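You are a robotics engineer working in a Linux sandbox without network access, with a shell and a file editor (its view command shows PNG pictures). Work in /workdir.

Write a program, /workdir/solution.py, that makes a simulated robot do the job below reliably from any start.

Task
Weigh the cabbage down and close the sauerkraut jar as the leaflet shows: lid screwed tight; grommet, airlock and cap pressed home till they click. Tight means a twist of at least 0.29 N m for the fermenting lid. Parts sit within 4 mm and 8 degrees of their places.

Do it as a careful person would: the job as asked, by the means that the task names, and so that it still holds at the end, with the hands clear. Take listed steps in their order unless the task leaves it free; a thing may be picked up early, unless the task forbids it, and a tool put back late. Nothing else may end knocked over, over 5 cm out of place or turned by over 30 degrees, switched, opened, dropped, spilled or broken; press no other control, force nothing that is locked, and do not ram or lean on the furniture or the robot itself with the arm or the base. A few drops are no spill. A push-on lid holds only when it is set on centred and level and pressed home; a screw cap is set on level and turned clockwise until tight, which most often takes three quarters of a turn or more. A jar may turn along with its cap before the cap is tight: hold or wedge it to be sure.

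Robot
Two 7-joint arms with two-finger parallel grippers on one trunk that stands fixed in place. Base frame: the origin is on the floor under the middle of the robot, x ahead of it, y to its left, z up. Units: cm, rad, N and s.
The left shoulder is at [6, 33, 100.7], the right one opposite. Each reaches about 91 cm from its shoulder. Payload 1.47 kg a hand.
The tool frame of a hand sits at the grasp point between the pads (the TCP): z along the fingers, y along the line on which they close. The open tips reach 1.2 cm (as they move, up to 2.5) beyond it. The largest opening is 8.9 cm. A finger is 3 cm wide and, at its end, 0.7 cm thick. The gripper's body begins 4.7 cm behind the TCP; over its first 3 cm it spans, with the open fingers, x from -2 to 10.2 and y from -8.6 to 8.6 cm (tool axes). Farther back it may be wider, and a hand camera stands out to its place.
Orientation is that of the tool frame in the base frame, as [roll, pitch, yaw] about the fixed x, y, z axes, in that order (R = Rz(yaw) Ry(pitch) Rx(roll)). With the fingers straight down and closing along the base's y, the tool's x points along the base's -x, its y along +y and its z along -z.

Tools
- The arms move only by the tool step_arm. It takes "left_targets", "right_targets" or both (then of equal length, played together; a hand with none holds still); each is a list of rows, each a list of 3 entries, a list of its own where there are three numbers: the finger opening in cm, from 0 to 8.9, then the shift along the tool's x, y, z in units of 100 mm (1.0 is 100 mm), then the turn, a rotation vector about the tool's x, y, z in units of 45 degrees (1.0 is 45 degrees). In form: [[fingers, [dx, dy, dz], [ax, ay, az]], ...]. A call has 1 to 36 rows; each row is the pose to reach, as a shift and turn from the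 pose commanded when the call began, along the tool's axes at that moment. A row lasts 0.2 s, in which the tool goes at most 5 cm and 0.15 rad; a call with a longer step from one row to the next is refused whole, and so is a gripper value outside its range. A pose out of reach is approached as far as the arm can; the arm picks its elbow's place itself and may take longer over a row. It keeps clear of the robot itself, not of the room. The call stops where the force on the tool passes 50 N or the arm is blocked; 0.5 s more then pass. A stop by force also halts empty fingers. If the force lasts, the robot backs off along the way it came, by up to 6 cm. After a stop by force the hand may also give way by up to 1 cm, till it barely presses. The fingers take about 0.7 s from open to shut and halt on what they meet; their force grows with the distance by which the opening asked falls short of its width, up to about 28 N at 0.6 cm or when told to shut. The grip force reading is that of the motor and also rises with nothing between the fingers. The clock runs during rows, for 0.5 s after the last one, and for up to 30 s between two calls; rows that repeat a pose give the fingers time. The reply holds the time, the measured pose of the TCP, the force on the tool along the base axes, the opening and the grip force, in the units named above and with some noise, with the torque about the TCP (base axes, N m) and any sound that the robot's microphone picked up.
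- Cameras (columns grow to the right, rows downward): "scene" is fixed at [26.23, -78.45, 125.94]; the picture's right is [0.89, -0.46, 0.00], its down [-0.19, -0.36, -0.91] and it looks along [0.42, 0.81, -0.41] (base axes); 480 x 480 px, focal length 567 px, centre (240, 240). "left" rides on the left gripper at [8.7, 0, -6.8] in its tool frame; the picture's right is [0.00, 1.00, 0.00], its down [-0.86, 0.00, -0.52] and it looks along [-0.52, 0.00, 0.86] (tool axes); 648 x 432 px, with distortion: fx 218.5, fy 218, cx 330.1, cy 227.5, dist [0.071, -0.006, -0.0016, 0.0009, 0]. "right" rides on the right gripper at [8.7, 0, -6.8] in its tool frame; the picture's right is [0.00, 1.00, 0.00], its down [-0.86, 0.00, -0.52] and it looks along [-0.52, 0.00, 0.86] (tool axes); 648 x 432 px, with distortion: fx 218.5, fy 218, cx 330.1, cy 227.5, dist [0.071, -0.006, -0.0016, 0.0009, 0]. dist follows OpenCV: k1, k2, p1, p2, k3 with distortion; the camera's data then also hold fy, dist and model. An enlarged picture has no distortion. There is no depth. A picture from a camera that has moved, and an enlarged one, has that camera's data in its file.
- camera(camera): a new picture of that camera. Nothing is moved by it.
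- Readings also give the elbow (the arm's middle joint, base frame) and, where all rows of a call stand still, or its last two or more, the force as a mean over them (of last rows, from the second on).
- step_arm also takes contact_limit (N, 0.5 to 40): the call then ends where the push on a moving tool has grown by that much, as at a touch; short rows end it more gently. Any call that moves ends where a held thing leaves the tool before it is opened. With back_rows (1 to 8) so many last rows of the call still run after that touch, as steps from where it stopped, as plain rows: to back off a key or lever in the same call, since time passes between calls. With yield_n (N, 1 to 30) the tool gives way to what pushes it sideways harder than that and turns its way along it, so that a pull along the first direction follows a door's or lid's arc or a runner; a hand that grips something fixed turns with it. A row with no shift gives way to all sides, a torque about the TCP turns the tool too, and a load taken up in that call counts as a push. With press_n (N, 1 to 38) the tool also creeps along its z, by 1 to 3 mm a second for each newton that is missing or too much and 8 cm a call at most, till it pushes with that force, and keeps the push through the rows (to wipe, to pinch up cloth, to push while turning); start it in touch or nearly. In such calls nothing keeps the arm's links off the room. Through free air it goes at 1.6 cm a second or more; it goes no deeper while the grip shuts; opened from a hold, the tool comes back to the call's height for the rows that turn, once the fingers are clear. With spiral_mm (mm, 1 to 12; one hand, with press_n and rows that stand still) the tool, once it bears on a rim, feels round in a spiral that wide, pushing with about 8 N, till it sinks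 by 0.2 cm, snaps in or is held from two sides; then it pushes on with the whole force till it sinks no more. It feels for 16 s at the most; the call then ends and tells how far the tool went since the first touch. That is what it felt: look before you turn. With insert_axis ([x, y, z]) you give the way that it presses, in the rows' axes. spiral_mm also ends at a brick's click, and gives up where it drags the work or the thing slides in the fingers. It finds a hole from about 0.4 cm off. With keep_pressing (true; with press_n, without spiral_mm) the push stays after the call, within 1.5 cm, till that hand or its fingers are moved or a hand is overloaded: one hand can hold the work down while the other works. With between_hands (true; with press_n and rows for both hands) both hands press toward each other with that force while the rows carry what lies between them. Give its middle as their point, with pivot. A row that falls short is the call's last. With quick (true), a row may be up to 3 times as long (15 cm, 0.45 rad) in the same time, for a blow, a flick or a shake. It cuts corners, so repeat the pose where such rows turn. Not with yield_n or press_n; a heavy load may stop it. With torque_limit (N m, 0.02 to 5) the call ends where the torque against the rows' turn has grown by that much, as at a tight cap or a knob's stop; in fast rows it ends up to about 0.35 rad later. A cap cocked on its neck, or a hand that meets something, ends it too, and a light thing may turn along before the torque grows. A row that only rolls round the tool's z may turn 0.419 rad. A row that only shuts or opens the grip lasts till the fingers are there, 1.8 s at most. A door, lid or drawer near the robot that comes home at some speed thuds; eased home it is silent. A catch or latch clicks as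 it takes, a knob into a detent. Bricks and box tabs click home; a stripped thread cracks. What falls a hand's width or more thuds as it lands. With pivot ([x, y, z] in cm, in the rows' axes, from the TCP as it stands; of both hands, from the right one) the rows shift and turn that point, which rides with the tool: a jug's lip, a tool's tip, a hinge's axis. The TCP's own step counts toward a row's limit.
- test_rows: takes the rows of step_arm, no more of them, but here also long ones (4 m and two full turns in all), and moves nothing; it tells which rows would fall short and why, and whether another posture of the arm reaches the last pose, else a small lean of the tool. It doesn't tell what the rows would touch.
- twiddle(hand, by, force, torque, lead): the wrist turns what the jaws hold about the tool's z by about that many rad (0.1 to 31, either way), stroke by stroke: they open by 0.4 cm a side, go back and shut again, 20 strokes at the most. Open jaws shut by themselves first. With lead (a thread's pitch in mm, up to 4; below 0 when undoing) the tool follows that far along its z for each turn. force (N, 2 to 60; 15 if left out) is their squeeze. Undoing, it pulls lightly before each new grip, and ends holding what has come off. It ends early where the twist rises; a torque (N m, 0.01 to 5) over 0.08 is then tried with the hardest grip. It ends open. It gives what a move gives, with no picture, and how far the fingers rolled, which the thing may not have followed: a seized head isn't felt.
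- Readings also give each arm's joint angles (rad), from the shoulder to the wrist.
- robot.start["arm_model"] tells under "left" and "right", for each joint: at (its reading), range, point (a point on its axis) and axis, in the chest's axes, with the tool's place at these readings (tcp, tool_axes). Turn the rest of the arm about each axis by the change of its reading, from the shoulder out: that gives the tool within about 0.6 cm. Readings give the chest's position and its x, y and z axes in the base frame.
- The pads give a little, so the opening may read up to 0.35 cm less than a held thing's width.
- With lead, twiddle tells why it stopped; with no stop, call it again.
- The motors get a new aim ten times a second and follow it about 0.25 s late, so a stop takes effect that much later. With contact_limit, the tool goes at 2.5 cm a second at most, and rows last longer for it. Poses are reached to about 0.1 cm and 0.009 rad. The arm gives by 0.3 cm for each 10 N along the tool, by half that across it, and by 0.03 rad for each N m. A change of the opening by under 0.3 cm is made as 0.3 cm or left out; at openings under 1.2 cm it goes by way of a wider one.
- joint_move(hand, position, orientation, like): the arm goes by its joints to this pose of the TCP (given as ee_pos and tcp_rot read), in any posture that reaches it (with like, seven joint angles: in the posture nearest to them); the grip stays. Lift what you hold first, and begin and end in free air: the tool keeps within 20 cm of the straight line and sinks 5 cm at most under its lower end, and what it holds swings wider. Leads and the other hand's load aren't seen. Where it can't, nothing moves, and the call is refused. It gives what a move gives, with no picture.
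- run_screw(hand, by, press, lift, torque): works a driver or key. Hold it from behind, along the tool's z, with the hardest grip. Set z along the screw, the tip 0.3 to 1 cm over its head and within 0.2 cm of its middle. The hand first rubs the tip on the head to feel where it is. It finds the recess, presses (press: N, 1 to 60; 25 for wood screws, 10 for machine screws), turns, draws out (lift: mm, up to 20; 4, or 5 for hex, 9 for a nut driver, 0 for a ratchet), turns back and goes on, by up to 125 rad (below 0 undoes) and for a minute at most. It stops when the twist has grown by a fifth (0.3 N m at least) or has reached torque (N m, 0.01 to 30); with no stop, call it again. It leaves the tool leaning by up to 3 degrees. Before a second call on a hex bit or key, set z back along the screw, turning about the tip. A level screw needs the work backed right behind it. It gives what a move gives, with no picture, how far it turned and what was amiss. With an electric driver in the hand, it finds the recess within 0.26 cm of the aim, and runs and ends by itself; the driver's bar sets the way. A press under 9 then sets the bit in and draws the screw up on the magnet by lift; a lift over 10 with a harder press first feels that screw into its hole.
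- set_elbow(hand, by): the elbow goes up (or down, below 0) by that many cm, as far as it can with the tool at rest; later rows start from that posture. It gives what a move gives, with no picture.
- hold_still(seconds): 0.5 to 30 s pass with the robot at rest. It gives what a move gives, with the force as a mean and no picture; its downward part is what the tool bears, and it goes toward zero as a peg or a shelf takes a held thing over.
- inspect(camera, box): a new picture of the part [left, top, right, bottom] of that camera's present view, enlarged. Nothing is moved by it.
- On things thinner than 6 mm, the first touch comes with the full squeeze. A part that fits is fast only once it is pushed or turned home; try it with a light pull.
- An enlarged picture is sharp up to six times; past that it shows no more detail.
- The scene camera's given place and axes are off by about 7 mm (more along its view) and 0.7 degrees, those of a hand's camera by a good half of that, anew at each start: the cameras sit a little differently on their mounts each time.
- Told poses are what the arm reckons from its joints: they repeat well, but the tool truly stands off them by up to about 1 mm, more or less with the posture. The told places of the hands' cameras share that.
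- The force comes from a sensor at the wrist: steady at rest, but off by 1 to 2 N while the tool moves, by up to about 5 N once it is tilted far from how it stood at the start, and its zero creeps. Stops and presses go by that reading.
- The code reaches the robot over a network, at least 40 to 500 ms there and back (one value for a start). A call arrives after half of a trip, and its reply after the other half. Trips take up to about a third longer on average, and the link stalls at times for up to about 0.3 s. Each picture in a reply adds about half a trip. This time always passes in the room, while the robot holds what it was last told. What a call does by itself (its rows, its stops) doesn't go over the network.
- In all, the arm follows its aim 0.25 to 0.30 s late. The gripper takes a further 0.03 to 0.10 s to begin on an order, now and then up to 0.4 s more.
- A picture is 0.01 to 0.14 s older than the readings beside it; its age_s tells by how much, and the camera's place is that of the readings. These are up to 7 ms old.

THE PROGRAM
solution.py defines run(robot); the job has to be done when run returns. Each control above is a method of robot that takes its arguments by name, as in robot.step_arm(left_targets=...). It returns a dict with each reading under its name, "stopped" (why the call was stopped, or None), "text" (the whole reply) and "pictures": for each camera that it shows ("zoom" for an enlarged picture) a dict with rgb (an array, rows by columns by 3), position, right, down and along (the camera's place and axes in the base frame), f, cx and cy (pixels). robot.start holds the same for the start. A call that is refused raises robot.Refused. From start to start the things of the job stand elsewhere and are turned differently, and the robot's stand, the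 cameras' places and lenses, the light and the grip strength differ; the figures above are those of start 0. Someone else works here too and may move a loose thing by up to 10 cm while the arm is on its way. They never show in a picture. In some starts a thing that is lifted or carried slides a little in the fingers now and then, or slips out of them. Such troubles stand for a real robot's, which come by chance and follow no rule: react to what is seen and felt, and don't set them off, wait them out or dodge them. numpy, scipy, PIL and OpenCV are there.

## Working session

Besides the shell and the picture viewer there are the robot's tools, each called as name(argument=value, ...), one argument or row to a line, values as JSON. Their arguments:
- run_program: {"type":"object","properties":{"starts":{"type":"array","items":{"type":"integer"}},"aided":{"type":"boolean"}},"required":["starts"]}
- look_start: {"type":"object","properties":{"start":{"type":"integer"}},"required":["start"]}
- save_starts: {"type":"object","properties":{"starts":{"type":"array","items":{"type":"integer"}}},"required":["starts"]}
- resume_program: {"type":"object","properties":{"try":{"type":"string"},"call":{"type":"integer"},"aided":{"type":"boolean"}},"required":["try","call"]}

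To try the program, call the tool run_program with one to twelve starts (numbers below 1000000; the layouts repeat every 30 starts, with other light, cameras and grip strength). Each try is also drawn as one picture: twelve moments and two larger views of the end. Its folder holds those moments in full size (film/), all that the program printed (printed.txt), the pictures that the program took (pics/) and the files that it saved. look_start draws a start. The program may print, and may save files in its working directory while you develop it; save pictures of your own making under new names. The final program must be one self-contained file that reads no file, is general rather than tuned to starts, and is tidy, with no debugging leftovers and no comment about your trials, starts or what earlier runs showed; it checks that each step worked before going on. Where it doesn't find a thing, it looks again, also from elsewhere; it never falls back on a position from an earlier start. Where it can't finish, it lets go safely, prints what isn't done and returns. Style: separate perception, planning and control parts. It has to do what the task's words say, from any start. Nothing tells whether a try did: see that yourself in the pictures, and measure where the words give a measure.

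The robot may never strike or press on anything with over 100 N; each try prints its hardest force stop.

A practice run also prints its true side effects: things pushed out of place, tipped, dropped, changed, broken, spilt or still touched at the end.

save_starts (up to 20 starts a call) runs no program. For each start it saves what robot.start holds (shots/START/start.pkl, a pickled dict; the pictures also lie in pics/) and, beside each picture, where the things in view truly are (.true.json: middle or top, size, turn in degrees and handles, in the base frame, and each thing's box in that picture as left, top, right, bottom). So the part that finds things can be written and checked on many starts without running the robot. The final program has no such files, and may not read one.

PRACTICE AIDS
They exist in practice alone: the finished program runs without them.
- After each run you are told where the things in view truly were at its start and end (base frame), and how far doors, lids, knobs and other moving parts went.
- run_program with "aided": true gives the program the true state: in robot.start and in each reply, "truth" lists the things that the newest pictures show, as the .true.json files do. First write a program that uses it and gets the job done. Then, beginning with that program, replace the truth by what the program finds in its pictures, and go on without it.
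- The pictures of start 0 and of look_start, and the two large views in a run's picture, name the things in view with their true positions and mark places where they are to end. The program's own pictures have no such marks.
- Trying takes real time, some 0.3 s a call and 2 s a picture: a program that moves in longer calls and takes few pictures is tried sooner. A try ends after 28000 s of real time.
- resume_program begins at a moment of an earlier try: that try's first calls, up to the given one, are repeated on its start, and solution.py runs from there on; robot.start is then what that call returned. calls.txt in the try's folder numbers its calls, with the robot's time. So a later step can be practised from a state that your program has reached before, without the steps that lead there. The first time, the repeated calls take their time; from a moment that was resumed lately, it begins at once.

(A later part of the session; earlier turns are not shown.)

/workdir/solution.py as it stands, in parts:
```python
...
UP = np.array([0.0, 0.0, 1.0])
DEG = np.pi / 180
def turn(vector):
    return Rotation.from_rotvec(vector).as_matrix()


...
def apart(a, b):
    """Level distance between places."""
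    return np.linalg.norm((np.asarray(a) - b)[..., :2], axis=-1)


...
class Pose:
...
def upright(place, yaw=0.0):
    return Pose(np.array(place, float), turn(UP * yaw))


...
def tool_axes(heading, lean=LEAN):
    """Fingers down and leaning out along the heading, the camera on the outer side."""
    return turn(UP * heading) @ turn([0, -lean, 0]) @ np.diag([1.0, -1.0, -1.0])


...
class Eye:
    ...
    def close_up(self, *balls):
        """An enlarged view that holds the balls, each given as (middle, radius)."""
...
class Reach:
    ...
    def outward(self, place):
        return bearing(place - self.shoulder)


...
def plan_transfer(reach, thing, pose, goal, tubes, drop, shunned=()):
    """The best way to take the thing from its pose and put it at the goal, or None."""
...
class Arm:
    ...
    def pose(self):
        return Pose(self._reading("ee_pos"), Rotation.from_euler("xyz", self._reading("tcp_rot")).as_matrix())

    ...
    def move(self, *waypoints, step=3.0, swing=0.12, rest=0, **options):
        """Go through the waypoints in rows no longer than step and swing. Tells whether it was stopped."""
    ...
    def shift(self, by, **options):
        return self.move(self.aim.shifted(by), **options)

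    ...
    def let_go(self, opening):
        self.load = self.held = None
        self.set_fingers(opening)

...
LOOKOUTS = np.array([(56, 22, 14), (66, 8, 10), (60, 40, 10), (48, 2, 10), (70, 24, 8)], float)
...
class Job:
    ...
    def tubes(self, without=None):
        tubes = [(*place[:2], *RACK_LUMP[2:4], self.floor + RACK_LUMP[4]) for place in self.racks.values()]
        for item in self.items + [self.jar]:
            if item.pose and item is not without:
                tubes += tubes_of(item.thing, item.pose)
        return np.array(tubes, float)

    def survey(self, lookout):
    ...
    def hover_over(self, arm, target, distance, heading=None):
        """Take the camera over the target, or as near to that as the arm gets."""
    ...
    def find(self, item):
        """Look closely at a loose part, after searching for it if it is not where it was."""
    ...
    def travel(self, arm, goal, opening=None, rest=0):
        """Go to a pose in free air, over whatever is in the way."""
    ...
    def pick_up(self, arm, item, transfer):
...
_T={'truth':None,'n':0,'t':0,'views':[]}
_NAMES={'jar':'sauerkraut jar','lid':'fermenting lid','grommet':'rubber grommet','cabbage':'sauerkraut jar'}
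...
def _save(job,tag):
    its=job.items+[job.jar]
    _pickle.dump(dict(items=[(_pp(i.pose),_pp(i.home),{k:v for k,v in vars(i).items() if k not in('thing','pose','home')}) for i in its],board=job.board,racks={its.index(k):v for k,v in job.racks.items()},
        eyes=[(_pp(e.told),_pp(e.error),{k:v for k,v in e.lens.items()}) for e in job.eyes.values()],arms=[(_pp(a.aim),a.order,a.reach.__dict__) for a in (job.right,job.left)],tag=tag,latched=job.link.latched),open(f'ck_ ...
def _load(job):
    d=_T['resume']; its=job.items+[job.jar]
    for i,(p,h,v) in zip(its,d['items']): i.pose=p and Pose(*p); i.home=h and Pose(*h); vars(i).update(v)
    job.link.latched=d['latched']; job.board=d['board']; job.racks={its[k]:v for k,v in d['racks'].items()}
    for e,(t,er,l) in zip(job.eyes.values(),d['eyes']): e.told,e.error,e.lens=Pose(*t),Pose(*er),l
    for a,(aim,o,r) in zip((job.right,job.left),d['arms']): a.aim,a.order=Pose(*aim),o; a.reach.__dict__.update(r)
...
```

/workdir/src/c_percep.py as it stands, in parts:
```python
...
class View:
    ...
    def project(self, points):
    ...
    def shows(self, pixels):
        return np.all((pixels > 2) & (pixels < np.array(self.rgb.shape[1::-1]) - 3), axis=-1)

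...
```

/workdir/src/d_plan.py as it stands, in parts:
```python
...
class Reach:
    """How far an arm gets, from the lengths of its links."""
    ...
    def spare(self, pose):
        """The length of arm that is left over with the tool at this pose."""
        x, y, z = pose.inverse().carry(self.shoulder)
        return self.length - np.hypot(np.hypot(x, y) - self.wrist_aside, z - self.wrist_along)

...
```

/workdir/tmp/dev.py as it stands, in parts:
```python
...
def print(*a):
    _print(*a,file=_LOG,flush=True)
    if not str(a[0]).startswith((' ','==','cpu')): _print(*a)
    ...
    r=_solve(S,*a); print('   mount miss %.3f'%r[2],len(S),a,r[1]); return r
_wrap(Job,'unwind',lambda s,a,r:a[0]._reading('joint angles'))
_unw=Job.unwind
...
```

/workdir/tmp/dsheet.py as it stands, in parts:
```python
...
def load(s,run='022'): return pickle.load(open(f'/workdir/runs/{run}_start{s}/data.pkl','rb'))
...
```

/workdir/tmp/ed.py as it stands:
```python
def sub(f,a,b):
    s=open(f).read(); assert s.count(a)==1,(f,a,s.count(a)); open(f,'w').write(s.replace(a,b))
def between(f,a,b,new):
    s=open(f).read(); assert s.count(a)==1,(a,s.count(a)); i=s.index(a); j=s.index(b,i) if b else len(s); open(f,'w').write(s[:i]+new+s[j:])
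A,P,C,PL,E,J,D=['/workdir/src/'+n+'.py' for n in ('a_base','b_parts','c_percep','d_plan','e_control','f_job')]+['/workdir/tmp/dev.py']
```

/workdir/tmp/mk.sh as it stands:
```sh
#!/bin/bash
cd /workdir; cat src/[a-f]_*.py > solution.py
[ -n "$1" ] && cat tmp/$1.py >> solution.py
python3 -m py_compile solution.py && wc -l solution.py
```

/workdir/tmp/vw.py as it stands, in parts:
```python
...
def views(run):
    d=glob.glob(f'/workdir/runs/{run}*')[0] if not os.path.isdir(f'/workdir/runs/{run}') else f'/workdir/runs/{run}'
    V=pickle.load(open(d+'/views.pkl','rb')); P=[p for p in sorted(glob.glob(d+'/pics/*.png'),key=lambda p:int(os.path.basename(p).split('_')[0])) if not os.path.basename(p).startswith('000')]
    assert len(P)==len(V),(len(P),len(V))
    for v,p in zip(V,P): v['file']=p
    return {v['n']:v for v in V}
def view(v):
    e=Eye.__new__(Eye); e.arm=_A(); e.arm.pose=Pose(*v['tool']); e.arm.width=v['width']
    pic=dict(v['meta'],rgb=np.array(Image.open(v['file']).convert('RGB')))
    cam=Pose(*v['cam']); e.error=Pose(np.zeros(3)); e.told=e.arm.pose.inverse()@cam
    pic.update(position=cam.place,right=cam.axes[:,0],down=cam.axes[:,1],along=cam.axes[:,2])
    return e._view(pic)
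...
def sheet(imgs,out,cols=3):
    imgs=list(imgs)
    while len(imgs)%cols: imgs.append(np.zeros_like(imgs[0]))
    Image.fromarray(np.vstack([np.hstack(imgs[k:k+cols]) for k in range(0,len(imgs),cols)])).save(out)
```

View /workdir/start0/pics/000_scene.png

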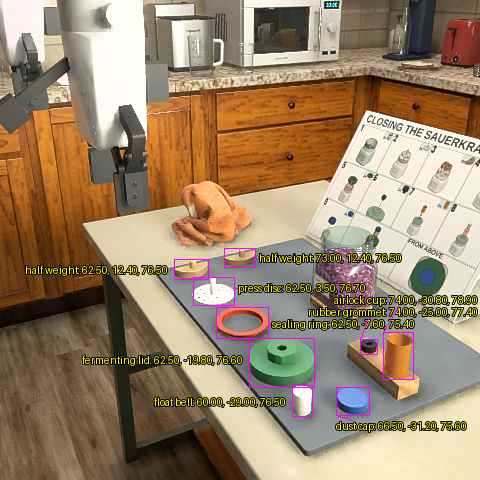

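```bash
cd /workdir && sed -n 1,200p runs/040_start18/log.txt | cut -c1-200 | tail -80; ls runs/040_start18/pics | tail -40; python3 -c "
import json;print(json.dumps(json.load(open('shots/0/pics/000_scene.true.json')))[:3500])"
```

```text
   [79] pick_up      weight [62.47 12.69 74.93] s 1.00 d [ 0.03 -0.05  0.01] tilt 0.0 yaw -89.7 err [-0.03  0.04 -0.07] Ttilt 0 Tyaw -90.0
   [81] pick_up h -10->100 lean 22 goal [62.29 11.15 74.92] merit 10.2 w 1.29 f 18.1 q [-0.13 -0.28  0.83]
   [83] HELD         weight [62.28 11.18 76.97] s 0.94 d [ 0.03 -0.12  0.01] tilt 0.4 yaw 20.1 err [-0.08  0.06 -0.03] Ttilt 0 Tyaw 21.0
      [87] ['stopped in row 6 (right hand): CONTACT'] z 79.95
   [89] lower left 0.63 foot [62.31 11.23 74.98]
   [94] measure      weight [62.29 11.26 75.02] s 1.00 d [0.01 0.01 0.1 ] tilt 0.0 yaw 20.9 err [-0.08  0.14  0.02] Ttilt 0 Tyaw 21.0
   [97] pick_up      weight [62.3  11.17 74.9 ] s 1.00 d [ 0.01 -0.09 -0.01] tilt 0.0 yaw 20.9 err [-0.07  0.06 -0.1 ] Ttilt 0 Tyaw 21.0
   [99] pick_up h -9->60 lean 38 goal [81.5  -6.99 83.72] merit 3.5 w 1.29 f 17.1 q [-0.62 -0.2   0.49]
      [100] ['heard: thud', 'stopped in row 15 (right hand): the held thing left the tool'] z 94.23
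Trying again: the half weight slipped out of the fingers.
   [103] misfit       weight [82.11 -6.48 83.74] s 0.35 d [0.61 0.51 0.02] tilt 0.0 yaw 82.8 err [ 0.64  4.77 -0.16] Ttilt 0 Tyaw -89.0
The half weight does not sit right yet.
   [110] measure      weight [70.77 -2.42 74.41] s 0.51 d [-0.08  0.12 -0.54] tilt 0.0 yaw 36.0 err [ 0.78 -0.08 -0.29] Ttilt 126 Tyaw 41.0
   [113] measure      weight [70.94 -2.77 73.68] s 0.54 d [ 0.13 -0.28 -1.27] tilt 0.0 yaw 36.0 err [ 0.94 -0.43 -1.02] Ttilt 126 Tyaw 41.0
   [118] measure      weight [70.69 -2.34 74.75] s 0.52 d [-0.12  0.21 -0.2 ] tilt 0.0 yaw 36.1 err [0.69 0.01 0.05] Ttilt 126 Tyaw 41.0
   [121] measure      weight [70.96 -2.76 73.74] s 0.54 d [ 0.14 -0.26 -1.21] tilt 0.0 yaw 35.9 err [ 0.96 -0.41 -0.96] Ttilt 126 Tyaw 41.0
   [124] measure      weight [70.91 -2.67 73.86] s 0.52 d [ 0.1  -0.19 -1.09] tilt 0.0 yaw 36.0 err [ 0.91 -0.32 -0.84] Ttilt 126 Tyaw 41.0
   [129] measure      weight [69.98 -1.4  74.59] s 0.60 d [-0.04  0.05 -0.36] tilt 0.0 yaw 36.1 err [-0.02  0.95 -0.11] Ttilt 126 Tyaw 41.0
   [132] pick_up      weight [69.87 -1.44 74.92] s 0.51 d [-0.11 -0.04  0.01] tilt 0.0 yaw 36.1 err [-0.13  0.91  0.22] Ttilt 127 Tyaw 41.0
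Trying again: the fingers missed the half weight.
   [138] measure      weight [71.52 -1.59 73.93] s 0.60 d [ 0.32 -0.1  -0.99] tilt 0.0 yaw 75.6 err [ 1.08  0.35 -0.77] Ttilt 126 Tyaw 69.0
      [140] ['stopped in row 6 (right hand): CONTACT'] z 80.11
      [142] ['stopped in row 3 (right hand): CONTACT'] z 79.71
   [144] lower left 0.58 foot None
Trying again: the fingers met something on their way to the half weight.
   [148] measure      weight [71.2  -1.67 74.1 ] s 0.57 d [-0.07  0.04  0.16] tilt 0.0 yaw 94.5 err [ 0.68  0.68 -0.6 ] Ttilt 126 Tyaw 88.0
      [150] ['stopped in row 6 (right hand): CONTACT'] z 79.83
      [152] ['stopped in row 2 (right hand): CONTACT'] z 79.54
   [154] lower left 0.28 foot None
Trying again: the fingers met something on their way to the half weight.
   [159] measure      weight [71.29 -1.72 74.23] s 0.55 d [-0.07  0.02  0.13] tilt 0.0 yaw 107.6 err [ 0.51  0.81 -0.47] Ttilt 126 Tyaw 101.0
   [162] measure      weight [71.26 -1.7  74.22] s 0.55 d [-0.07  0.02  0.12] tilt 0.0 yaw 107.6 err [ 0.49  0.84 -0.48] Ttilt 126 Tyaw 101.0
   [165] measure      weight [71.26 -1.72 74.2 ] s 0.55 d [-0.07  0.02  0.1 ] tilt 0.0 yaw 107.6 err [ 0.49  0.82 -0.5 ] Ttilt 126 Tyaw 101.0
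   [170] measure      weight [69.64 -2.26 73.9 ] s 0.48 d [ 0.13  0.07 -0.2 ] tilt 0.0 yaw 107.4 err [-1.14  0.27 -0.8 ] Ttilt 126 Tyaw 101.0
   [173] measure      weight [70.16 -2.03 74.5 ] s 0.49 d [0.54 0.25 0.4 ] tilt 0.0 yaw 107.5 err [-0.61  0.51 -0.2 ] Ttilt 126 Tyaw 101.0
   [176] measure      weight [69.65 -2.26 73.72] s 0.49 d [ 0.02  0.03 -0.38] tilt 0.0 yaw 107.5 err [-1.13  0.28 -0.98] Ttilt 126 Tyaw 101.0
   [181] measure      weight [71.39 -1.68 74.17] s 0.56 d [ 0.22  0.06 -0.77] tilt 0.0 yaw 107.6 err [ 0.61  0.86 -0.53] Ttilt 126 Tyaw 101.0
      [184] ['stopped in row 5 (right hand): CONTACT'] z 80.43
   [186] lower left 1.13 foot None
Trying again: the fingers met something on their way to the half weight.
   [191] measure      weight [71.21 -1.79 74.25] s 0.54 d [-0.05  0.02  0.07] tilt 0.0 yaw 111.6 err [ 0.52  0.85 -0.45] Ttilt 126 Tyaw 105.0
   [194] measure      weight [71.21 -1.78 74.2 ] s 0.54 d [-0.02  0.03  0.03] tilt 0.0 yaw 111.6 err [ 0.52  0.85 -0.5 ] Ttilt 126 Tyaw 105.0
   [197] measure      weight [71.2  -1.78 74.2 ] s 0.54 d [-0.03  0.02  0.03] tilt 0.0 yaw 111.6 err [ 0.51  0.85 -0.5 ] Ttilt 126 Tyaw 105.0
   [202] measure      weight [69.82 -2.34 74.2 ] s 0.49 d [0.27 0.16 0.03] tilt 0.0 yaw 111.4 err [-0.87  0.29 -0.5 ] Ttilt 126 Tyaw 105.0
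   [205] measure      weight [69.9  -2.28 74.2 ] s 0.49 d [0.27 0.16 0.02] tilt 0.0 yaw 111.5 err [-0.79  0.35 -0.5 ] Ttilt 126 Tyaw 105.0
   [208] measure      weight [69.91 -2.28 74.2 ] s 0.49 d [0.28 0.16 0.02] tilt 0.0 yaw 111.5 err [-0.78  0.35 -0.5 ] Ttilt 126 Tyaw 105.0
   [219] measure      weight [71.26 -1.76 74.19] s 0.55 d [ 0.18  0.06 -0.74] tilt 0.0 yaw 111.5 err [ 0.56  0.87 -0.51] Ttilt 126 Tyaw 105.0
   [222] measure      weight [71.16 -1.78 74.33] s 0.56 d [ 0.13  0.05 -0.6 ] tilt 0.0 yaw 111.6 err [ 0.47  0.85 -0.37] Ttilt 126 Tyaw 105.0
      [224] ['stopped in row 6 (right hand): CONTACT'] z 80.37
   [226] lower left 0.90 foot None
Trying again: the fingers met something on their way to the half weight.
   [231] measure      weight [71.16 -1.89 74.22] s 0.54 d [ 0.02  0.03 -0.11] tilt 0.0 yaw 117.1 err [ 0.45  0.93 -0.48] Ttilt 126 Tyaw 111.0
   [234] measure      weight [71.17 -1.87 74.2 ] s 0.54 d [ 0.    0.03 -0.13] tilt 0.0 yaw 117.1 err [ 0.45  0.95 -0.5 ] Ttilt 126 Tyaw 111.0
   [237] measure      weight [71.17 -1.87 74.18] s 0.54 d [ 0.01  0.03 -0.14] tilt 0.0 yaw 117.1 err [ 0.46  0.95 -0.52] Ttilt 126 Tyaw 111.0
   [242] measure      weight [69.9  -2.51 74.35] s 0.51 d [0.33 0.23 0.02] tilt 0.0 yaw 117.0 err [-0.81  0.31 -0.35] Ttilt 126 Tyaw 111.0
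   [245] measure      weight [69.93 -2.48 74.26] s 0.50 d [ 0.26  0.18 -0.06] tilt 0.0 yaw 117.0 err [-0.79  0.34 -0.44] Ttilt 126 Tyaw 111.0
   [248] measure      weight [69.91 -2.49 74.25] s 0.51 d [ 0.23  0.17 -0.08] tilt 0.0 yaw 117.0 err [-0.8   0.33 -0.45] Ttilt 126 Tyaw 111.0
   [253] measure      weight [71.13 -1.9  74.33] s 0.56 d [ 0.14  0.07 -0.61] tilt 0.0 yaw 117.1 err [ 0.42  0.92 -0.37] Ttilt 126 Tyaw 111.0
   [259] pick_up      weight [70.85 -2.09 74.34] s 0.36 d [-0.28 -0.19  0.01] tilt 0.0 yaw 117.1 err [ 0.14  0.73 -0.36] Ttilt 126 Tyaw 111.0
Trying again: the half weight is no longer between the fingers.
   [263] measure      weight [71.17 -1.88 74.1 ] s 0.54 d [ 0.01  0.03 -0.23] tilt 0.0 yaw 117.1 err [ 0.46  0.95 -0.6 ] Ttilt 126 Tyaw 111.0
   [266] measure      weight [71.19 -1.86 74.13] s 0.54 d [ 0.01  0.03 -0.2 ] tilt 0.0 yaw 117.1 err [ 0.47  0.97 -0.57] Ttilt 126 Tyaw 111.0
   [269] measure      weight [71.19 -1.86 74.13] s 0.54 d [ 0.01  0.03 -0.2 ] tilt 0.0 yaw 117.1 err [ 0.47  0.97 -0.57] Ttilt 126 Tyaw 111.0
   [274] measure      weight [71.29 -1.82 74.08] s 0.54 d [ 0.05  0.04 -0.25] tilt 0.0 yaw 117.1 err [ 0.58  1.   -0.62] Ttilt 126 Tyaw 111.0
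   [277] measure      weight [71.16 -1.88 74.17] s 0.54 d [ 0.    0.03 -0.16] tilt 0.0 yaw 117.1 err [ 0.45  0.94 -0.53] Ttilt 126 Tyaw 111.0
   [280] measure      weight [71.16 -1.89 74.2 ] s 0.54 d [-0.01  0.03 -0.12] tilt 0.0 yaw 117.1 err [ 0.44  0.93 -0.5 ] Ttilt 126 Tyaw 111.0
   [285] measure      weight [71.09 -1.9  74.4 ] s 0.56 d [ 0.12  0.06 -0.55] tilt 0.0 yaw 117.1 err [ 0.38  0.92 -0.3 ] Ttilt 126 Tyaw 111.0
   [288] pick_up      weight [70.88 -2.11 74.4 ] s 0.38 d [-0.21 -0.22  0.  ] tilt 0.0 yaw 117.1 err [ 0.17  0.71 -0.3 ] Ttilt 126 Tyaw 111.0
Trying again: the half weight is no longer between the fingers.
   [292] measure      weight [71.16 -1.89 74.17] s 0.54 d [ 0.04  0.04 -0.23] tilt 0.0 yaw 117.1 err [ 0.45  0.93 -0.53] Ttilt 126 Tyaw 111.0
   [295] measure      weight [71.16 -1.88 74.2 ] s 0.54 d [ 0.02  0.03 -0.2 ] tilt 0.0 yaw 117.1 err [ 0.45  0.94 -0.5 ] Ttilt 126 Tyaw 111.0
   [298] measure      weight [71.16 -1.88 74.21] s 0.54 d [ 0.03  0.03 -0.19] tilt 0.0 yaw 117.1 err [ 0.45  0.94 -0.49] Ttilt 126 Tyaw 111.0
   [303] measure      weight [71.26 -1.84 74.1 ] s 0.54 d [ 0.06  0.04 -0.3 ] tilt 0.0 yaw 117.1 err [ 0.55  0.98 -0.6 ] Ttilt 126 Tyaw 111.0
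   [306] measure      weight [71.14 -1.88 74.22] s 0.54 d [ 0.02  0.03 -0.18] tilt 0.0 yaw 117.1 err [ 0.43  0.94 -0.48] Ttilt 126 Tyaw 111.0
   [309] measure      weight [71.16 -1.87 74.23] s 0.54 d [ 0.    0.03 -0.16] tilt 0.0 yaw 117.1 err [ 0.45  0.96 -0.47] Ttilt 126 Tyaw 111.0
   [314] measure      weight [71.09 -1.89 74.4 ] s 0.56 d [ 0.12  0.06 -0.55] tilt 0.0 yaw 117.1 err [ 0.37  0.94 -0.3 ] Ttilt 126 Tyaw 111.0
   [317] pick_up      weight [70.92 -2.07 74.41] s 0.38 d [-0.17 -0.18  0.02] tilt 0.0 yaw 117.1 err [ 0.21  0.76 -0.29] Ttilt 126 Tyaw 111.0
Trying again: the half weight is no longer between the fingers.
Not finished: the half weight could not be picked up. Not fitted: half weight, sealing ring, lid, grommet, airlock cup, float bell, dust cap.
cpu 115 s
325_zoom.json
325_zoom.png
329_zoom.json
329_zoom.png
332_right.json
332_right.png
333_zoom.json
333_zoom.png
335_right.json
335_right.png
336_zoom.json
336_zoom.png
338_right.json
338_right.png
339_zoom.json
339_zoom.png
341_right.json
341_right.png
343_right.json
343_right.png
344_zoom.json
344_zoom.png
346_right.json
346_right.png
347_zoom.json
347_zoom.png
349_right.json
349_right.png
350_zoom.json
350_zoom.png
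352_right.json
352_right.png
355_right.json
355_right.png
356_zoom.json
356_zoom.png
359_zoom.json
359_zoom.png
362_right.json
362_right.png
{"time_s": 0.0, "things": [{"name": "press disc", "centre": [62.5, 3.5, 76.7], "size": [7.4, 7.4, 3.5], "yaw": -90.0, "tilt": 0, "foot_top_z": [75.0, 78.5], "box": [193, 277, 234, 305]}, {"name": "half weight", "centre": [62.5, 12.4, 76.5], "size": [2.9, 7.0, 3.0], "yaw": -90.0, "tilt": 0, "foot_top_z": [75.0, 78.0], "box": [174, 259, 208, 279]}, {"name": "half weight", "centre": [73.0, 12.4, 76.5], "size": [2.9, 7.0, 3.0], "yaw": -90.0, "tilt": 0, "foot_top_z": [75.0, 78.0], "box": [224, 248, 255, 267]}, {"name": "sealing ring", "centre": [62.5, -7.6, 75.4], "size": [8.5, 8.5, 0.9], "yaw": -90.0, "tilt": 0, "foot_top_z": [75.0, 75.9], "box": [216, 307, 268, 338]}, {"name": "float bell", "centre": [60.0, -29.0, 76.5], "size": [2.4, 2.4, 3.0], "yaw": -90.0, "tilt": 0, "foot_top_z": [75.0, 78.0], "box": [292, 385, 312, 416]}, {"name": "fermenting lid", "centre": [62.5, -19.8, 76.6], "size": [9.4, 9.4, 3.2], "yaw": -90.0, "tilt": 0, "foot_top_z": [75.0, 78.2], "box": [249, 338, 314, 387]}, {"name": "rubber grommet", "centre": [74.0, -25.0, 77.4], "size": [2.3, 2.3, 1.9], "yaw": -90.0, "tilt": 0, "foot_top_z": [76.5, 78.4], "box": [360, 339, 377, 354]}, {"name": "airlock cup", "centre": [74.0, -30.8, 78.9], "size": [3.4, 3.4, 7.3], "yaw": -90.0, "tilt": 0, "foot_top_z": [75.3, 82.6], "box": [383, 332, 413, 379]}, {"name": "dust cap", "centre": [66.5, -31.2, 75.6], "size": [4.1, 4.1, 1.2], "yaw": -90.0, "tilt": 0, "foot_top_z": [75.0, 76.2], "box": [336, 387, 369, 415]}]}
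```

```bash
cd /workdir && for d in runs/02[7-9]* runs/03* runs/04*; do echo "$(basename $d): $(grep -c 'pick_up h' $d/log.txt 2>/dev/null) picks; $(grep -B1 'slipped out' $d/log.txt 2>/dev/null | sed 's/stopped in//; s/(right hand): the held thing left the tool//; s/Trying again: the//; s/slipped out of the fingers.//' | tr -s ' ' | tr '\n' ' ' | cut -c1-250)"; done; python3 -c "
import pickle,numpy as np
s=pickle.load(open('shots/0/start.pkl','rb')); print(s['arm_model']['right']['range'])
import json
for k in (0,3,7,12,19,33): print(k,[t['centre'] for t in json.load(open(f'shots/{k}/pics/000_scene.true.json'))['things']][:4])
"; ls runs/040_start18/pics | sed -n 60,90p | tr '\n' ' '
```

```text
027_start2:  picks; 
028_start2:  picks; 
029_start0:  picks; 
029_start11:  picks; 
029_start13:  picks; 
029_start5:  picks; 
030_start1: 11 picks; 
030_start13: 10 picks; 
030_start3: 0 picks; 
030_start4: 12 picks;  [134] [' row 4 '] z 87.97  sealing ring  
030_start6: 10 picks; 
030_start7: 10 picks; 
030_start8: 10 picks; 
030_start9: 10 picks;  [110] [' row 4 '] z 81.09  sealing ring  
031_start13: 0 picks; 
032_start10: 12 picks;  [276] [' row 4 '] z 93.47  sealing ring  
032_start12: 12 picks; 
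032_start14: 12 picks; 
032_start15: 12 picks; 
032_start16: 12 picks; 
032_start17: 12 picks; 
032_start18: 5 picks; 
032_start3: 12 picks; 
033_start18: 1 picks;  [38] [' row 8 '] z 93.32  press disc  
033_start3: 11 picks;  [89] [' row 6 '] z 85.09  half weight  --  [234] pick_up ock cup [ 73.12 -30.83 75.19] s 0.94 d [-0.01 -0.01 0.01] tilt 0.0 err [ 0.02 0.07 -0.06] Ttilt 0  airlock cup  
034_start3: 0 picks; 
035_start3:  picks; 
036_start3:  picks; 
037_start3:  picks; 
038_start3:  picks; 
039_start3: 4 picks; 
040_start10: 11 picks;  [41] [' row 10 '] z 91.77  press disc  
040_start18: 4 picks;  [100] ['heard: thud', ' row 15 '] z 94.23  half weight  
[[-3.05433, 3.05433], [-2.02458, 2.05949], [-3.05433, 3.05433], [-0.05236, 3.15905], [-3.05433, 3.05433], [-1.65806, 3.10669], [-3.05433, 3.05433]]
0 [[62.5, 3.5, 76.7], [62.5, 12.4, 76.5], [73.0, 12.4, 76.5], [62.5, -7.6, 75.4]]
3 [[62.5, 3.5, 76.7], [62.5, 12.4, 76.5], [73.0, 12.4, 76.5], [62.5, -7.6, 75.4]]
7 [[62.5, 3.5, 76.7], [62.5, 12.4, 76.5], [73.0, 12.4, 76.5], [62.5, -7.6, 75.4]]
12 [[62.5, 3.5, 76.7], [62.5, 12.4, 76.5], [73.0, 12.4, 76.5], [62.5, -7.6, 75.4]]
19 [[62.5, 3.5, 76.7], [62.5, 12.4, 76.5], [73.0, 12.4, 76.5], [62.5, -7.6, 75.4]]
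33 [[62.5, 3.5, 76.7], [62.5, 12.4, 76.5], [73.0, 12.4, 76.5], [62.5, -7.6, 75.4]]
128_zoom.png 130_zoom.json 130_zoom.png 132_right.json 132_right.png 135_right.json 135_right.png 136_zoom.json 136_zoom.png 138_right.json 138_right.png 139_zoom.json 139_zoom.png 141_right.json 141_right.png 143_right.json 143_right.png 144_zoom.json 144_zoom.png 147_right.json 147_right.png 148_zoom.json 148_zoom.png 150_right.json 150_right.png 151_zoom.json 151_zoom.png 153_right.json 153_right.png 155_right.json 155_right.png 
```

```bash
cd /workdir
cat > tmp/x_drop.py <<'EOF'

def _shots(s,item):
    arm,eye=s.right,s.eyes[s.right]
    s.survey(LOOKOUTS[0])
    c=[t for t in _T['truth'] if t['name']==_NAMES.get(item.thing.name,item.thing.name)]
    if not c: _print(item.thing.name,'not in view'); item.pose=None; return
    t=min(c,key=lambda t:apart(np.array(t['centre']),item.pose.place)); mid=np.array(t['centre'])
    _print(item.thing.name,t['centre'],'yaw',t['yaw'],'tilt',t['tilt'],'call',_T['n'])
    item.pose=upright([*mid[:2],s.floor]); out=arm.reach.outward(mid)
    for off in ([0,0,0],[-11,0,-3],[-4,10,-3]):
        try:
            s.hover_over(arm,mid+turn(UP*out)@off,17); eye.close_up((mid,item.thing.radius+3))
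        except Setback as e: _print(e)
def _drop(s,item,at,lean,roll,h):
    arm=s.right; s.find(item)
    tr=plan_transfer(arm.reach,item.thing,item.pose,upright(item.pose.place+12*UP,item.pose.yaw),s.tubes(without=item),0.3)
    s.pick_up(arm,item,tr)
    at=np.array([*at,s.floor+h]); out=arm.reach.outward(at)
    s.travel(arm,Pose(at+6*UP,tool_axes(out,lean*DEG)))
    if roll: arm.move(Pose(at+6*UP,tool_axes(out,lean*DEG)@turn(UP*roll*DEG)),swing=.14)
    arm.move(Pose(at,arm.aim.axes))
    item.pose=arm.pose@arm.held; arm.let_go(8.0); arm.shift(-6*arm.aim.axes[:,2]+4*UP)
    if roll: arm.move(Pose(arm.aim.place+5*UP,tool_axes(out,lean*DEG)),swing=.14)
    item.pose=upright([*item.pose.place[:2],s.floor]); s.racks.pop(item,None) if 0 else None
    _shots(s,item)
def _do(s):
    _load(s)
    _drop(s,s.bell,(71,-15),70,0,8)
    _drop(s,s.grommet,(70,-2),70,0,8)
    _drop(s,s.cup,(72,4),31,0,14)
    _drop(s,s.cap,(67,-30),75,150,13)
    _drop(s,s.lid,(62,-20),80,160,14)
    _drop(s,s.ring,(62,-8),80,160,14)
    _drop(s,s.disc,(62,3),80,160,14)
    _save(s,'mess')
Job.do=_do
EOF
cp runs/040_start18/ck_26_press_disc.pkl tmp/resume.pkl; tmp/mk.sh dev; cat tmp/x_drop.py >> solution.py; sed -n 24,30p runs/040_start18/calls.txt | cut -c1-150
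```

```text
1669 solution.py
24 74.5 s inspect
25 78.5 s step_arm
26 78.8 s inspect
27 82.5 s step_arm
28 82.8 s camera
29 83.5 s inspect
30 86.0 s step_arm
```

resume_program(
  try="040_start18",
  call=26,
  aided=true,
)

```text
start 18: the program crashed; ended at 113 s after 18 calls; force stops 0; side effects: none; picture: runs/041_start18/film.png
truly, at the start (base frame, cm): press disc middle [62.5, 3.5, 76.7], turned -90.0 degrees; half weight middle [62.5, 12.4, 76.5], turned -90.0 degrees; half weight middle [73.0, 12.4, 76.5], turned -90.0 degrees; sealing ring middle [62.5, -7.6, 75.4], turned -90.0 degrees; float bell middle [60.0, -29.0, 76.5], turned -90.0 degrees; fermenting lid middle [62.5, -19.8, 76.6], turned -90.0 degrees; rubber grommet middle [74.0, -25.0, 77.4], turned -90.0 degrees; airlock cup middle [74.0, -30.8, 78.9], turned -90.0 degrees; dust cap middle [66.5, -31.2, 75.6], turned -90.0 degrees
truly, at the end (base frame, cm): press disc middle [62.5, 3.5, 76.7], turned -90.0 degrees; half weight middle [62.5, 12.4, 76.5], turned -90.0 degrees; half weight middle [73.0, 12.4, 76.5], turned -90.0 degrees; sealing ring middle [62.5, -7.6, 75.4], turned -90.0 degrees; float bell middle [74.4, -14.0, 76.5], turned -69.0 degrees; fermenting lid middle [62.5, -19.8, 76.6], turned -90.0 degrees; rubber grommet middle [74.0, -25.0, 77.4], turned -90.0 degrees; airlock cup middle [74.0, -30.8, 78.9], turned -90.0 degrees; dust cap middle [66.5, -31.2, 75.6], turned -90.0 degrees; slate slab middle [73.5, -9.0, 75.7], turned -90.0 degrees; sauerkraut jar middle [81.5, -9.0, 81.3], turned -90.0 degrees
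float bell [74.4, -14.0, 76.5] yaw -69.0 tilt 0 call 16
Traceback (most recent call last):
  File "solution.py", line 1667, in run
    try: _run(robot)
         ~~~~^^^^^^^
  File "solution.py", line 1563, in run
    job.do()
    ~~~~~~^^
  File "solution.py", line 1697, in _do
    _drop(s,s.bell,(71,-15),70,0,8)
    ~~~~~^^^^^^^^^^^^^^^^^^^^^^^^^^
  File "solution.py", line 1694, in _drop
    _shots(s,item)
    ~~~~~~^^^^^^^^
  File "solution.py", line 1681, in _shots
    s.hover_over(arm,mid+turn(UP*out)@off,17); eye.close_up((mid,item.thing.radius+3))
    ~~~~~~~~~~~~^^^^^^^^^^^^^^^^^^^^^^^^^^^^^
  File "solution.py", line 1161, in hover_over
    return self.travel(arm, tool, WIDE_OPEN, rest=2)
           ~~~~~~~~~~~^^^^^^^^^^^^^^^^^^^^^^^^^^^^^^
  File "solution.py", line 1252, in travel
    self.unwind(arm)
    ~~~~~~~~~~~^^^^^
  File "solution.py", line 1631, in _u
    def _u(self,arm): print('   UNWIND from',arm._reading('joint angles')); return _unw(self,arm)
                                                                                   ~~~~^^^^^^^^^^
  File "solution.py", line 1616, in g
    if fmt and fmt(self,a,r): print(f'   [{_T["n"]}] {name}',fmt(self,a,r))
               ~~~^^^^^^^^^^
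ValueError: The truth value of an array with more than one element is ambiguous. Use a.any() or a.all()
```

```bash
cd /workdir && grep -v '^   \[' runs/041_start18/log.txt | cut -c1-200 | head; sed -i "s/_wrap(Job,'unwind',lambda s,a,r:a\[0\]._reading('joint angles'))/_wrap(Job,'unwind',lambda s,a,r:str(a[0]._reading('joint angles')))/" tmp/dev.py
sed -i 's/_drop(s,s.bell,(71,-15),70,0,8)/_drop(s,s.bell,(69,-13),-40,0,8)/; s/_drop(s,s.grommet,(70,-2),70,0,8)/_drop(s,s.grommet,(70,-2),-40,0,8)/' tmp/x_drop.py
python3 - <<'EOF'
exec(open('/workdir/tmp/vw.py').read())
s=pickle.load(open('/workdir/shots/0/start.pkl','rb')); r=Reach(s,'right'); print(r.shoulder,r.length,r.wrist_aside,r.wrist_along)
for xy in ((60,-29),(62,-8),(62,12),(70,-2),(73,12),(76,-20),(84,0)):
    p=np.array([*xy,77.]); o=r.outward(p)
    print(xy,' | '.join(' '.join('%3.0f'%r.spare(Pose(p,tool_axes(o+h*DEG,l*DEG))) for l in (-35,0,31,60)) for h in (0,60,90,130)))
EOF
```

```text
   UNWIND from [ 2.02  0.5  -1.73  2.06  0.47  0.68  0.11]
cpu 1 s
[  5.98 -33.   100.7 ] 64.87960016600933 7.598469151126756 -24.67288
(60, -29)   3  18  29  31 |   9  18  23  24 |  16  18  17  13 |  26  18   9  -0
(62, -8)  -4  11  22  24 |   2  11  16  17 |   9  11  10   6 |  19  11   2  -7
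(62, 12) -15   1  12  15 |  -8   1   6   7 |  -1   1  -1  -3 |   8   1  -9 -17
(70, -2) -14   1  13  16 |  -7   1   7   8 |  -0   1   0  -3 |   9   1  -8 -16
(73, 12) -24  -8   3   6 | -17  -8  -3  -1 | -10  -8  -9 -12 |  -1  -8 -18 -26
(76, -20) -14   1  12  15 |  -7   1   6   8 |  -0   1   0  -3 |   9   1  -8 -16
(84, 0) -28 -12  -1   3 | -21 -12  -7  -5 | -13 -12 -13 -16 |  -4 -12 -21 -30
```

```bash
cd /workdir && python3 - <<'EOF'
exec(open('/workdir/tmp/ed.py').read())
X='/workdir/tmp/x_drop.py'
sub(X,"out=arm.reach.outward(at)\n    s.travel","out=arm.reach.outward(at)-(115*DEG if lean<0 else 0)\n    s.travel")
EOF
tmp/mk.sh dev; cat tmp/x_drop.py >> solution.py
```

```text
1669 solution.py
```

resume_program(
  try="040_start18",
  call=26,
  aided=true,
)

```text
start 18: the program ran to its end; ended at 429 s after 166 calls; force stops 0; side effects: w airlock cap on the floor; picture: runs/042_start18/film.png
truly, at the start (base frame, cm): press disc middle [62.5, 3.5, 76.7], turned -90.0 degrees; half weight middle [62.5, 12.4, 76.5], turned -90.0 degrees; half weight middle [73.0, 12.4, 76.5], turned -90.0 degrees; sealing ring middle [62.5, -7.6, 75.4], turned -90.0 degrees; float bell middle [60.0, -29.0, 76.5], turned -90.0 degrees; fermenting lid middle [62.5, -19.8, 76.6], turned -90.0 degrees; rubber grommet middle [74.0, -25.0, 77.4], turned -90.0 degrees; airlock cup middle [74.0, -30.8, 78.9], turned -90.0 degrees; dust cap middle [66.5, -31.2, 75.6], turned -90.0 degrees
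truly, at the end (base frame, cm): press disc middle [66.2, 6.1, 76.7], turned 134.0 degrees; half weight middle [62.5, 12.4, 76.5], turned -90.0 degrees; half weight middle [73.0, 12.4, 76.5], turned -90.0 degrees; sealing ring middle [65.9, -3.6, 75.4], turned -115.0 degrees; float bell middle [69.3, -11.7, 76.2], turned 173.0 degrees; fermenting lid middle [61.0, -28.3, 76.6], turned -160.0 degrees; rubber grommet middle [67.8, 1.7, 76.0], turned -17.0 degrees; airlock cup middle [76.5, 6.0, 76.7], turned -64.0 degrees; dust cap middle [-46.9, -56.8, 2.1], turned -171.0 degrees; slate slab middle [73.5, -9.0, 75.7], turned -90.0 degrees; sauerkraut jar middle [81.6, -9.1, 81.3], turned -90.0 degrees
float bell [69.3, -11.7, 76.2] yaw 173.0 tilt 89 call 17
grommet [67.6, 1.2, 76.1] yaw -28.0 tilt 90 call 40
airlock cup [76.5, 6.0, 76.7] yaw -64.0 tilt 90 call 61
dust cap [-46.9, -56.8, 2.1] yaw -171.0 tilt 90 call 86
there is no place to look from
there is no place to look from
there is no place to look from
lid [61.0, -28.3, 76.6] yaw -160.0 tilt 180 call 106
sealing ring [66.0, -3.6, 75.4] yaw -115.0 tilt 0 call 131
press disc [66.2, 6.1, 76.7] yaw 134.0 tilt 0 call 156
The jar is closed.
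```

```bash
cd /workdir && grep -v '^   \[' runs/042_start18/log.txt | cut -c1-160 | head -30; python3 - <<'EOF'
exec(open('/workdir/tmp/vw.py').read())
V=views('042_start18')
L=[v for n,v in V.items() if v['who']=='_shots']
print([v['n'] for v in L])
im=[cv2.resize(np.array(Image.open(v['file']).convert('RGB'))[:, 108:540] if Image.open(v['file']).size==(648,432) else np.array(Image.open(v['file']).convert('RGB')),(330,330)) for v in L]
print(Image.open(L[0]['file']).size)
sheet(im[:12],'tmp/o.png',4)
EOF
```

```text
      [82] ['heard: thud'] z 87.75
      [83] ['heard: thud, thud, thud'] z 93.3
   UNWIND from [-0.04  0.53  0.92  1.36  2.28 -1.11 -2.15]
      [102] ['heard: thud'] z 88.9
   UNWIND from [ 0.21  0.45  0.51  1.31  2.53 -1.04 -2.3 ]
   UNWIND from [ 0.09  0.5   0.72  1.31  2.4  -1.09 -2.23]
   UNWIND from [ 0.4   0.42  0.21  1.3   2.71 -1.   -2.41]
The jar is closed.
cpu 5 sTraceback (most recent call last):
  File "<stdin>", line 2, in <module>
  File "<string>", line 12, in views
AssertionError: (48, 47)
```

```bash
cd /workdir && ls runs/042_start18/pics/*.png | head -4; python3 - <<'EOF'
exec(open('/workdir/tmp/ed.py').read())
sub('/workdir/tmp/vw.py',"    assert len(P)==len(V)","    P=P[len(P)-len(V):]\n    assert len(P)==len(V)")
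exec(open('/workdir/tmp/vw.py').read())
V=views('042_start18')
L=[v for n,v in V.items() if v['who']=='_shots']
print([v['n'] for v in L],Image.open(L[0]['file']).size)
def sq(v):
    a=np.array(Image.open(v['file']).convert('RGB')); h,w=a.shape[:2]
    return cv2.resize(a[:,(w-h)//2:(w+h)//2],(330,330),interpolation=cv2.INTER_AREA)
sheet([sq(v) for v in L[:15]],'tmp/o.png',3)
EOF
```

```text
runs/042_start18/pics/035_zoom.png
runs/042_start18/pics/037_right.png
runs/042_start18/pics/038_zoom.png
runs/042_start18/pics/043_zoom.png
[19, 21, 23, 42, 44, 46, 63, 65, 67, 110, 112, 114, 135, 137, 139, 160, 162, 164] (648, 436)
```

View /workdir/tmp/o.png

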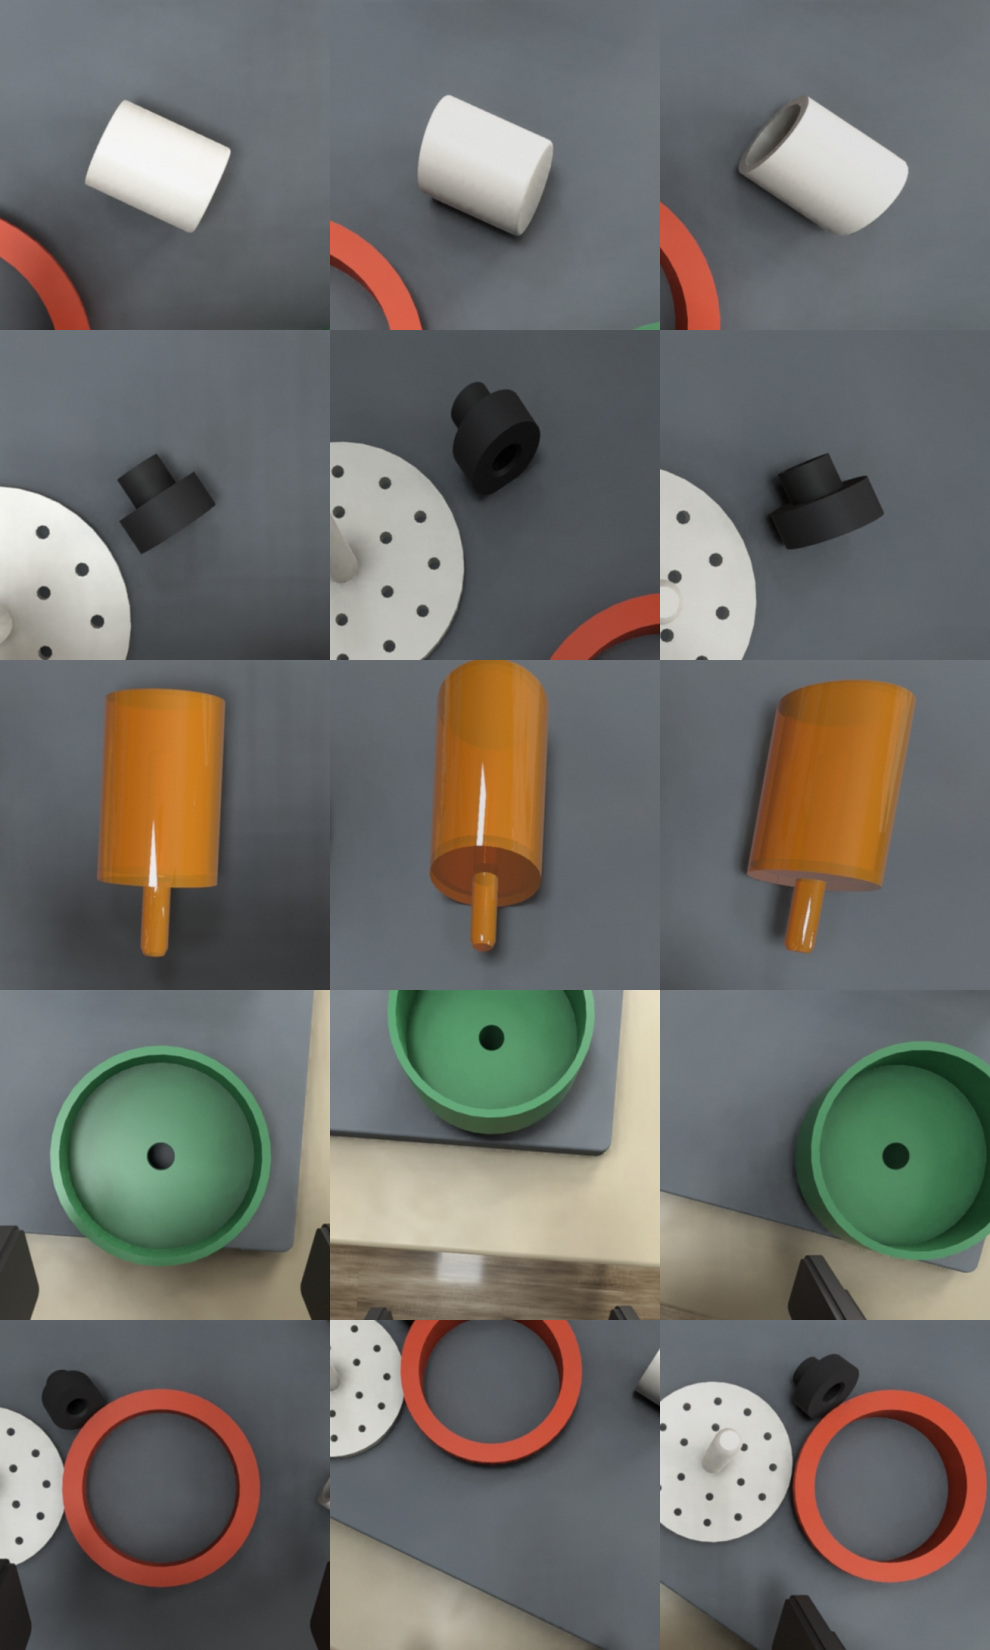

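```bash
cd /workdir && python3 - <<'EOF'
exec(open('/workdir/tmp/vw.py').read())
V=views('042_start18')
def crop(v,p,r,size=330):
    w=view(v); px=w.project(np.array(p,float)); d=np.linalg.norm(np.array(p)-w.camera.place); h=r/d*w.focal[0]; k=size/(2*h)
    return cv2.warpAffine(np.clip(w.rgb-12,0,255).astype(np.uint8),np.array([[k,0,-(px[0]-h)*k],[0,k,-(px[1]-h)*k]]),(size,size),flags=cv2.INTER_CUBIC)
c=[(np.linalg.norm(v['cam'][0]-[74,-28,77]),n) for n,v in V.items() if n>62 and view(v).shows(view(v).project(np.array([74,-30.8,77.3])))]
c.sort(); print(c[:4])
ims=[crop(V[n],[74,-28,77.3],6) for _,n in c[:3]]
W=views('040_start18')
ims+=[crop(W[n],[70,-2.3,76],5) for n in (109,110,132) if n in W]
sheet(ims,'tmp/o.png',3)
EOF
```

```text
[(np.float64(16.97416981345607), 70), (np.float64(22.21035162690858), 90), (np.float64(42.941070526860955), 86), (np.float64(42.9627478277302), 131)]
```

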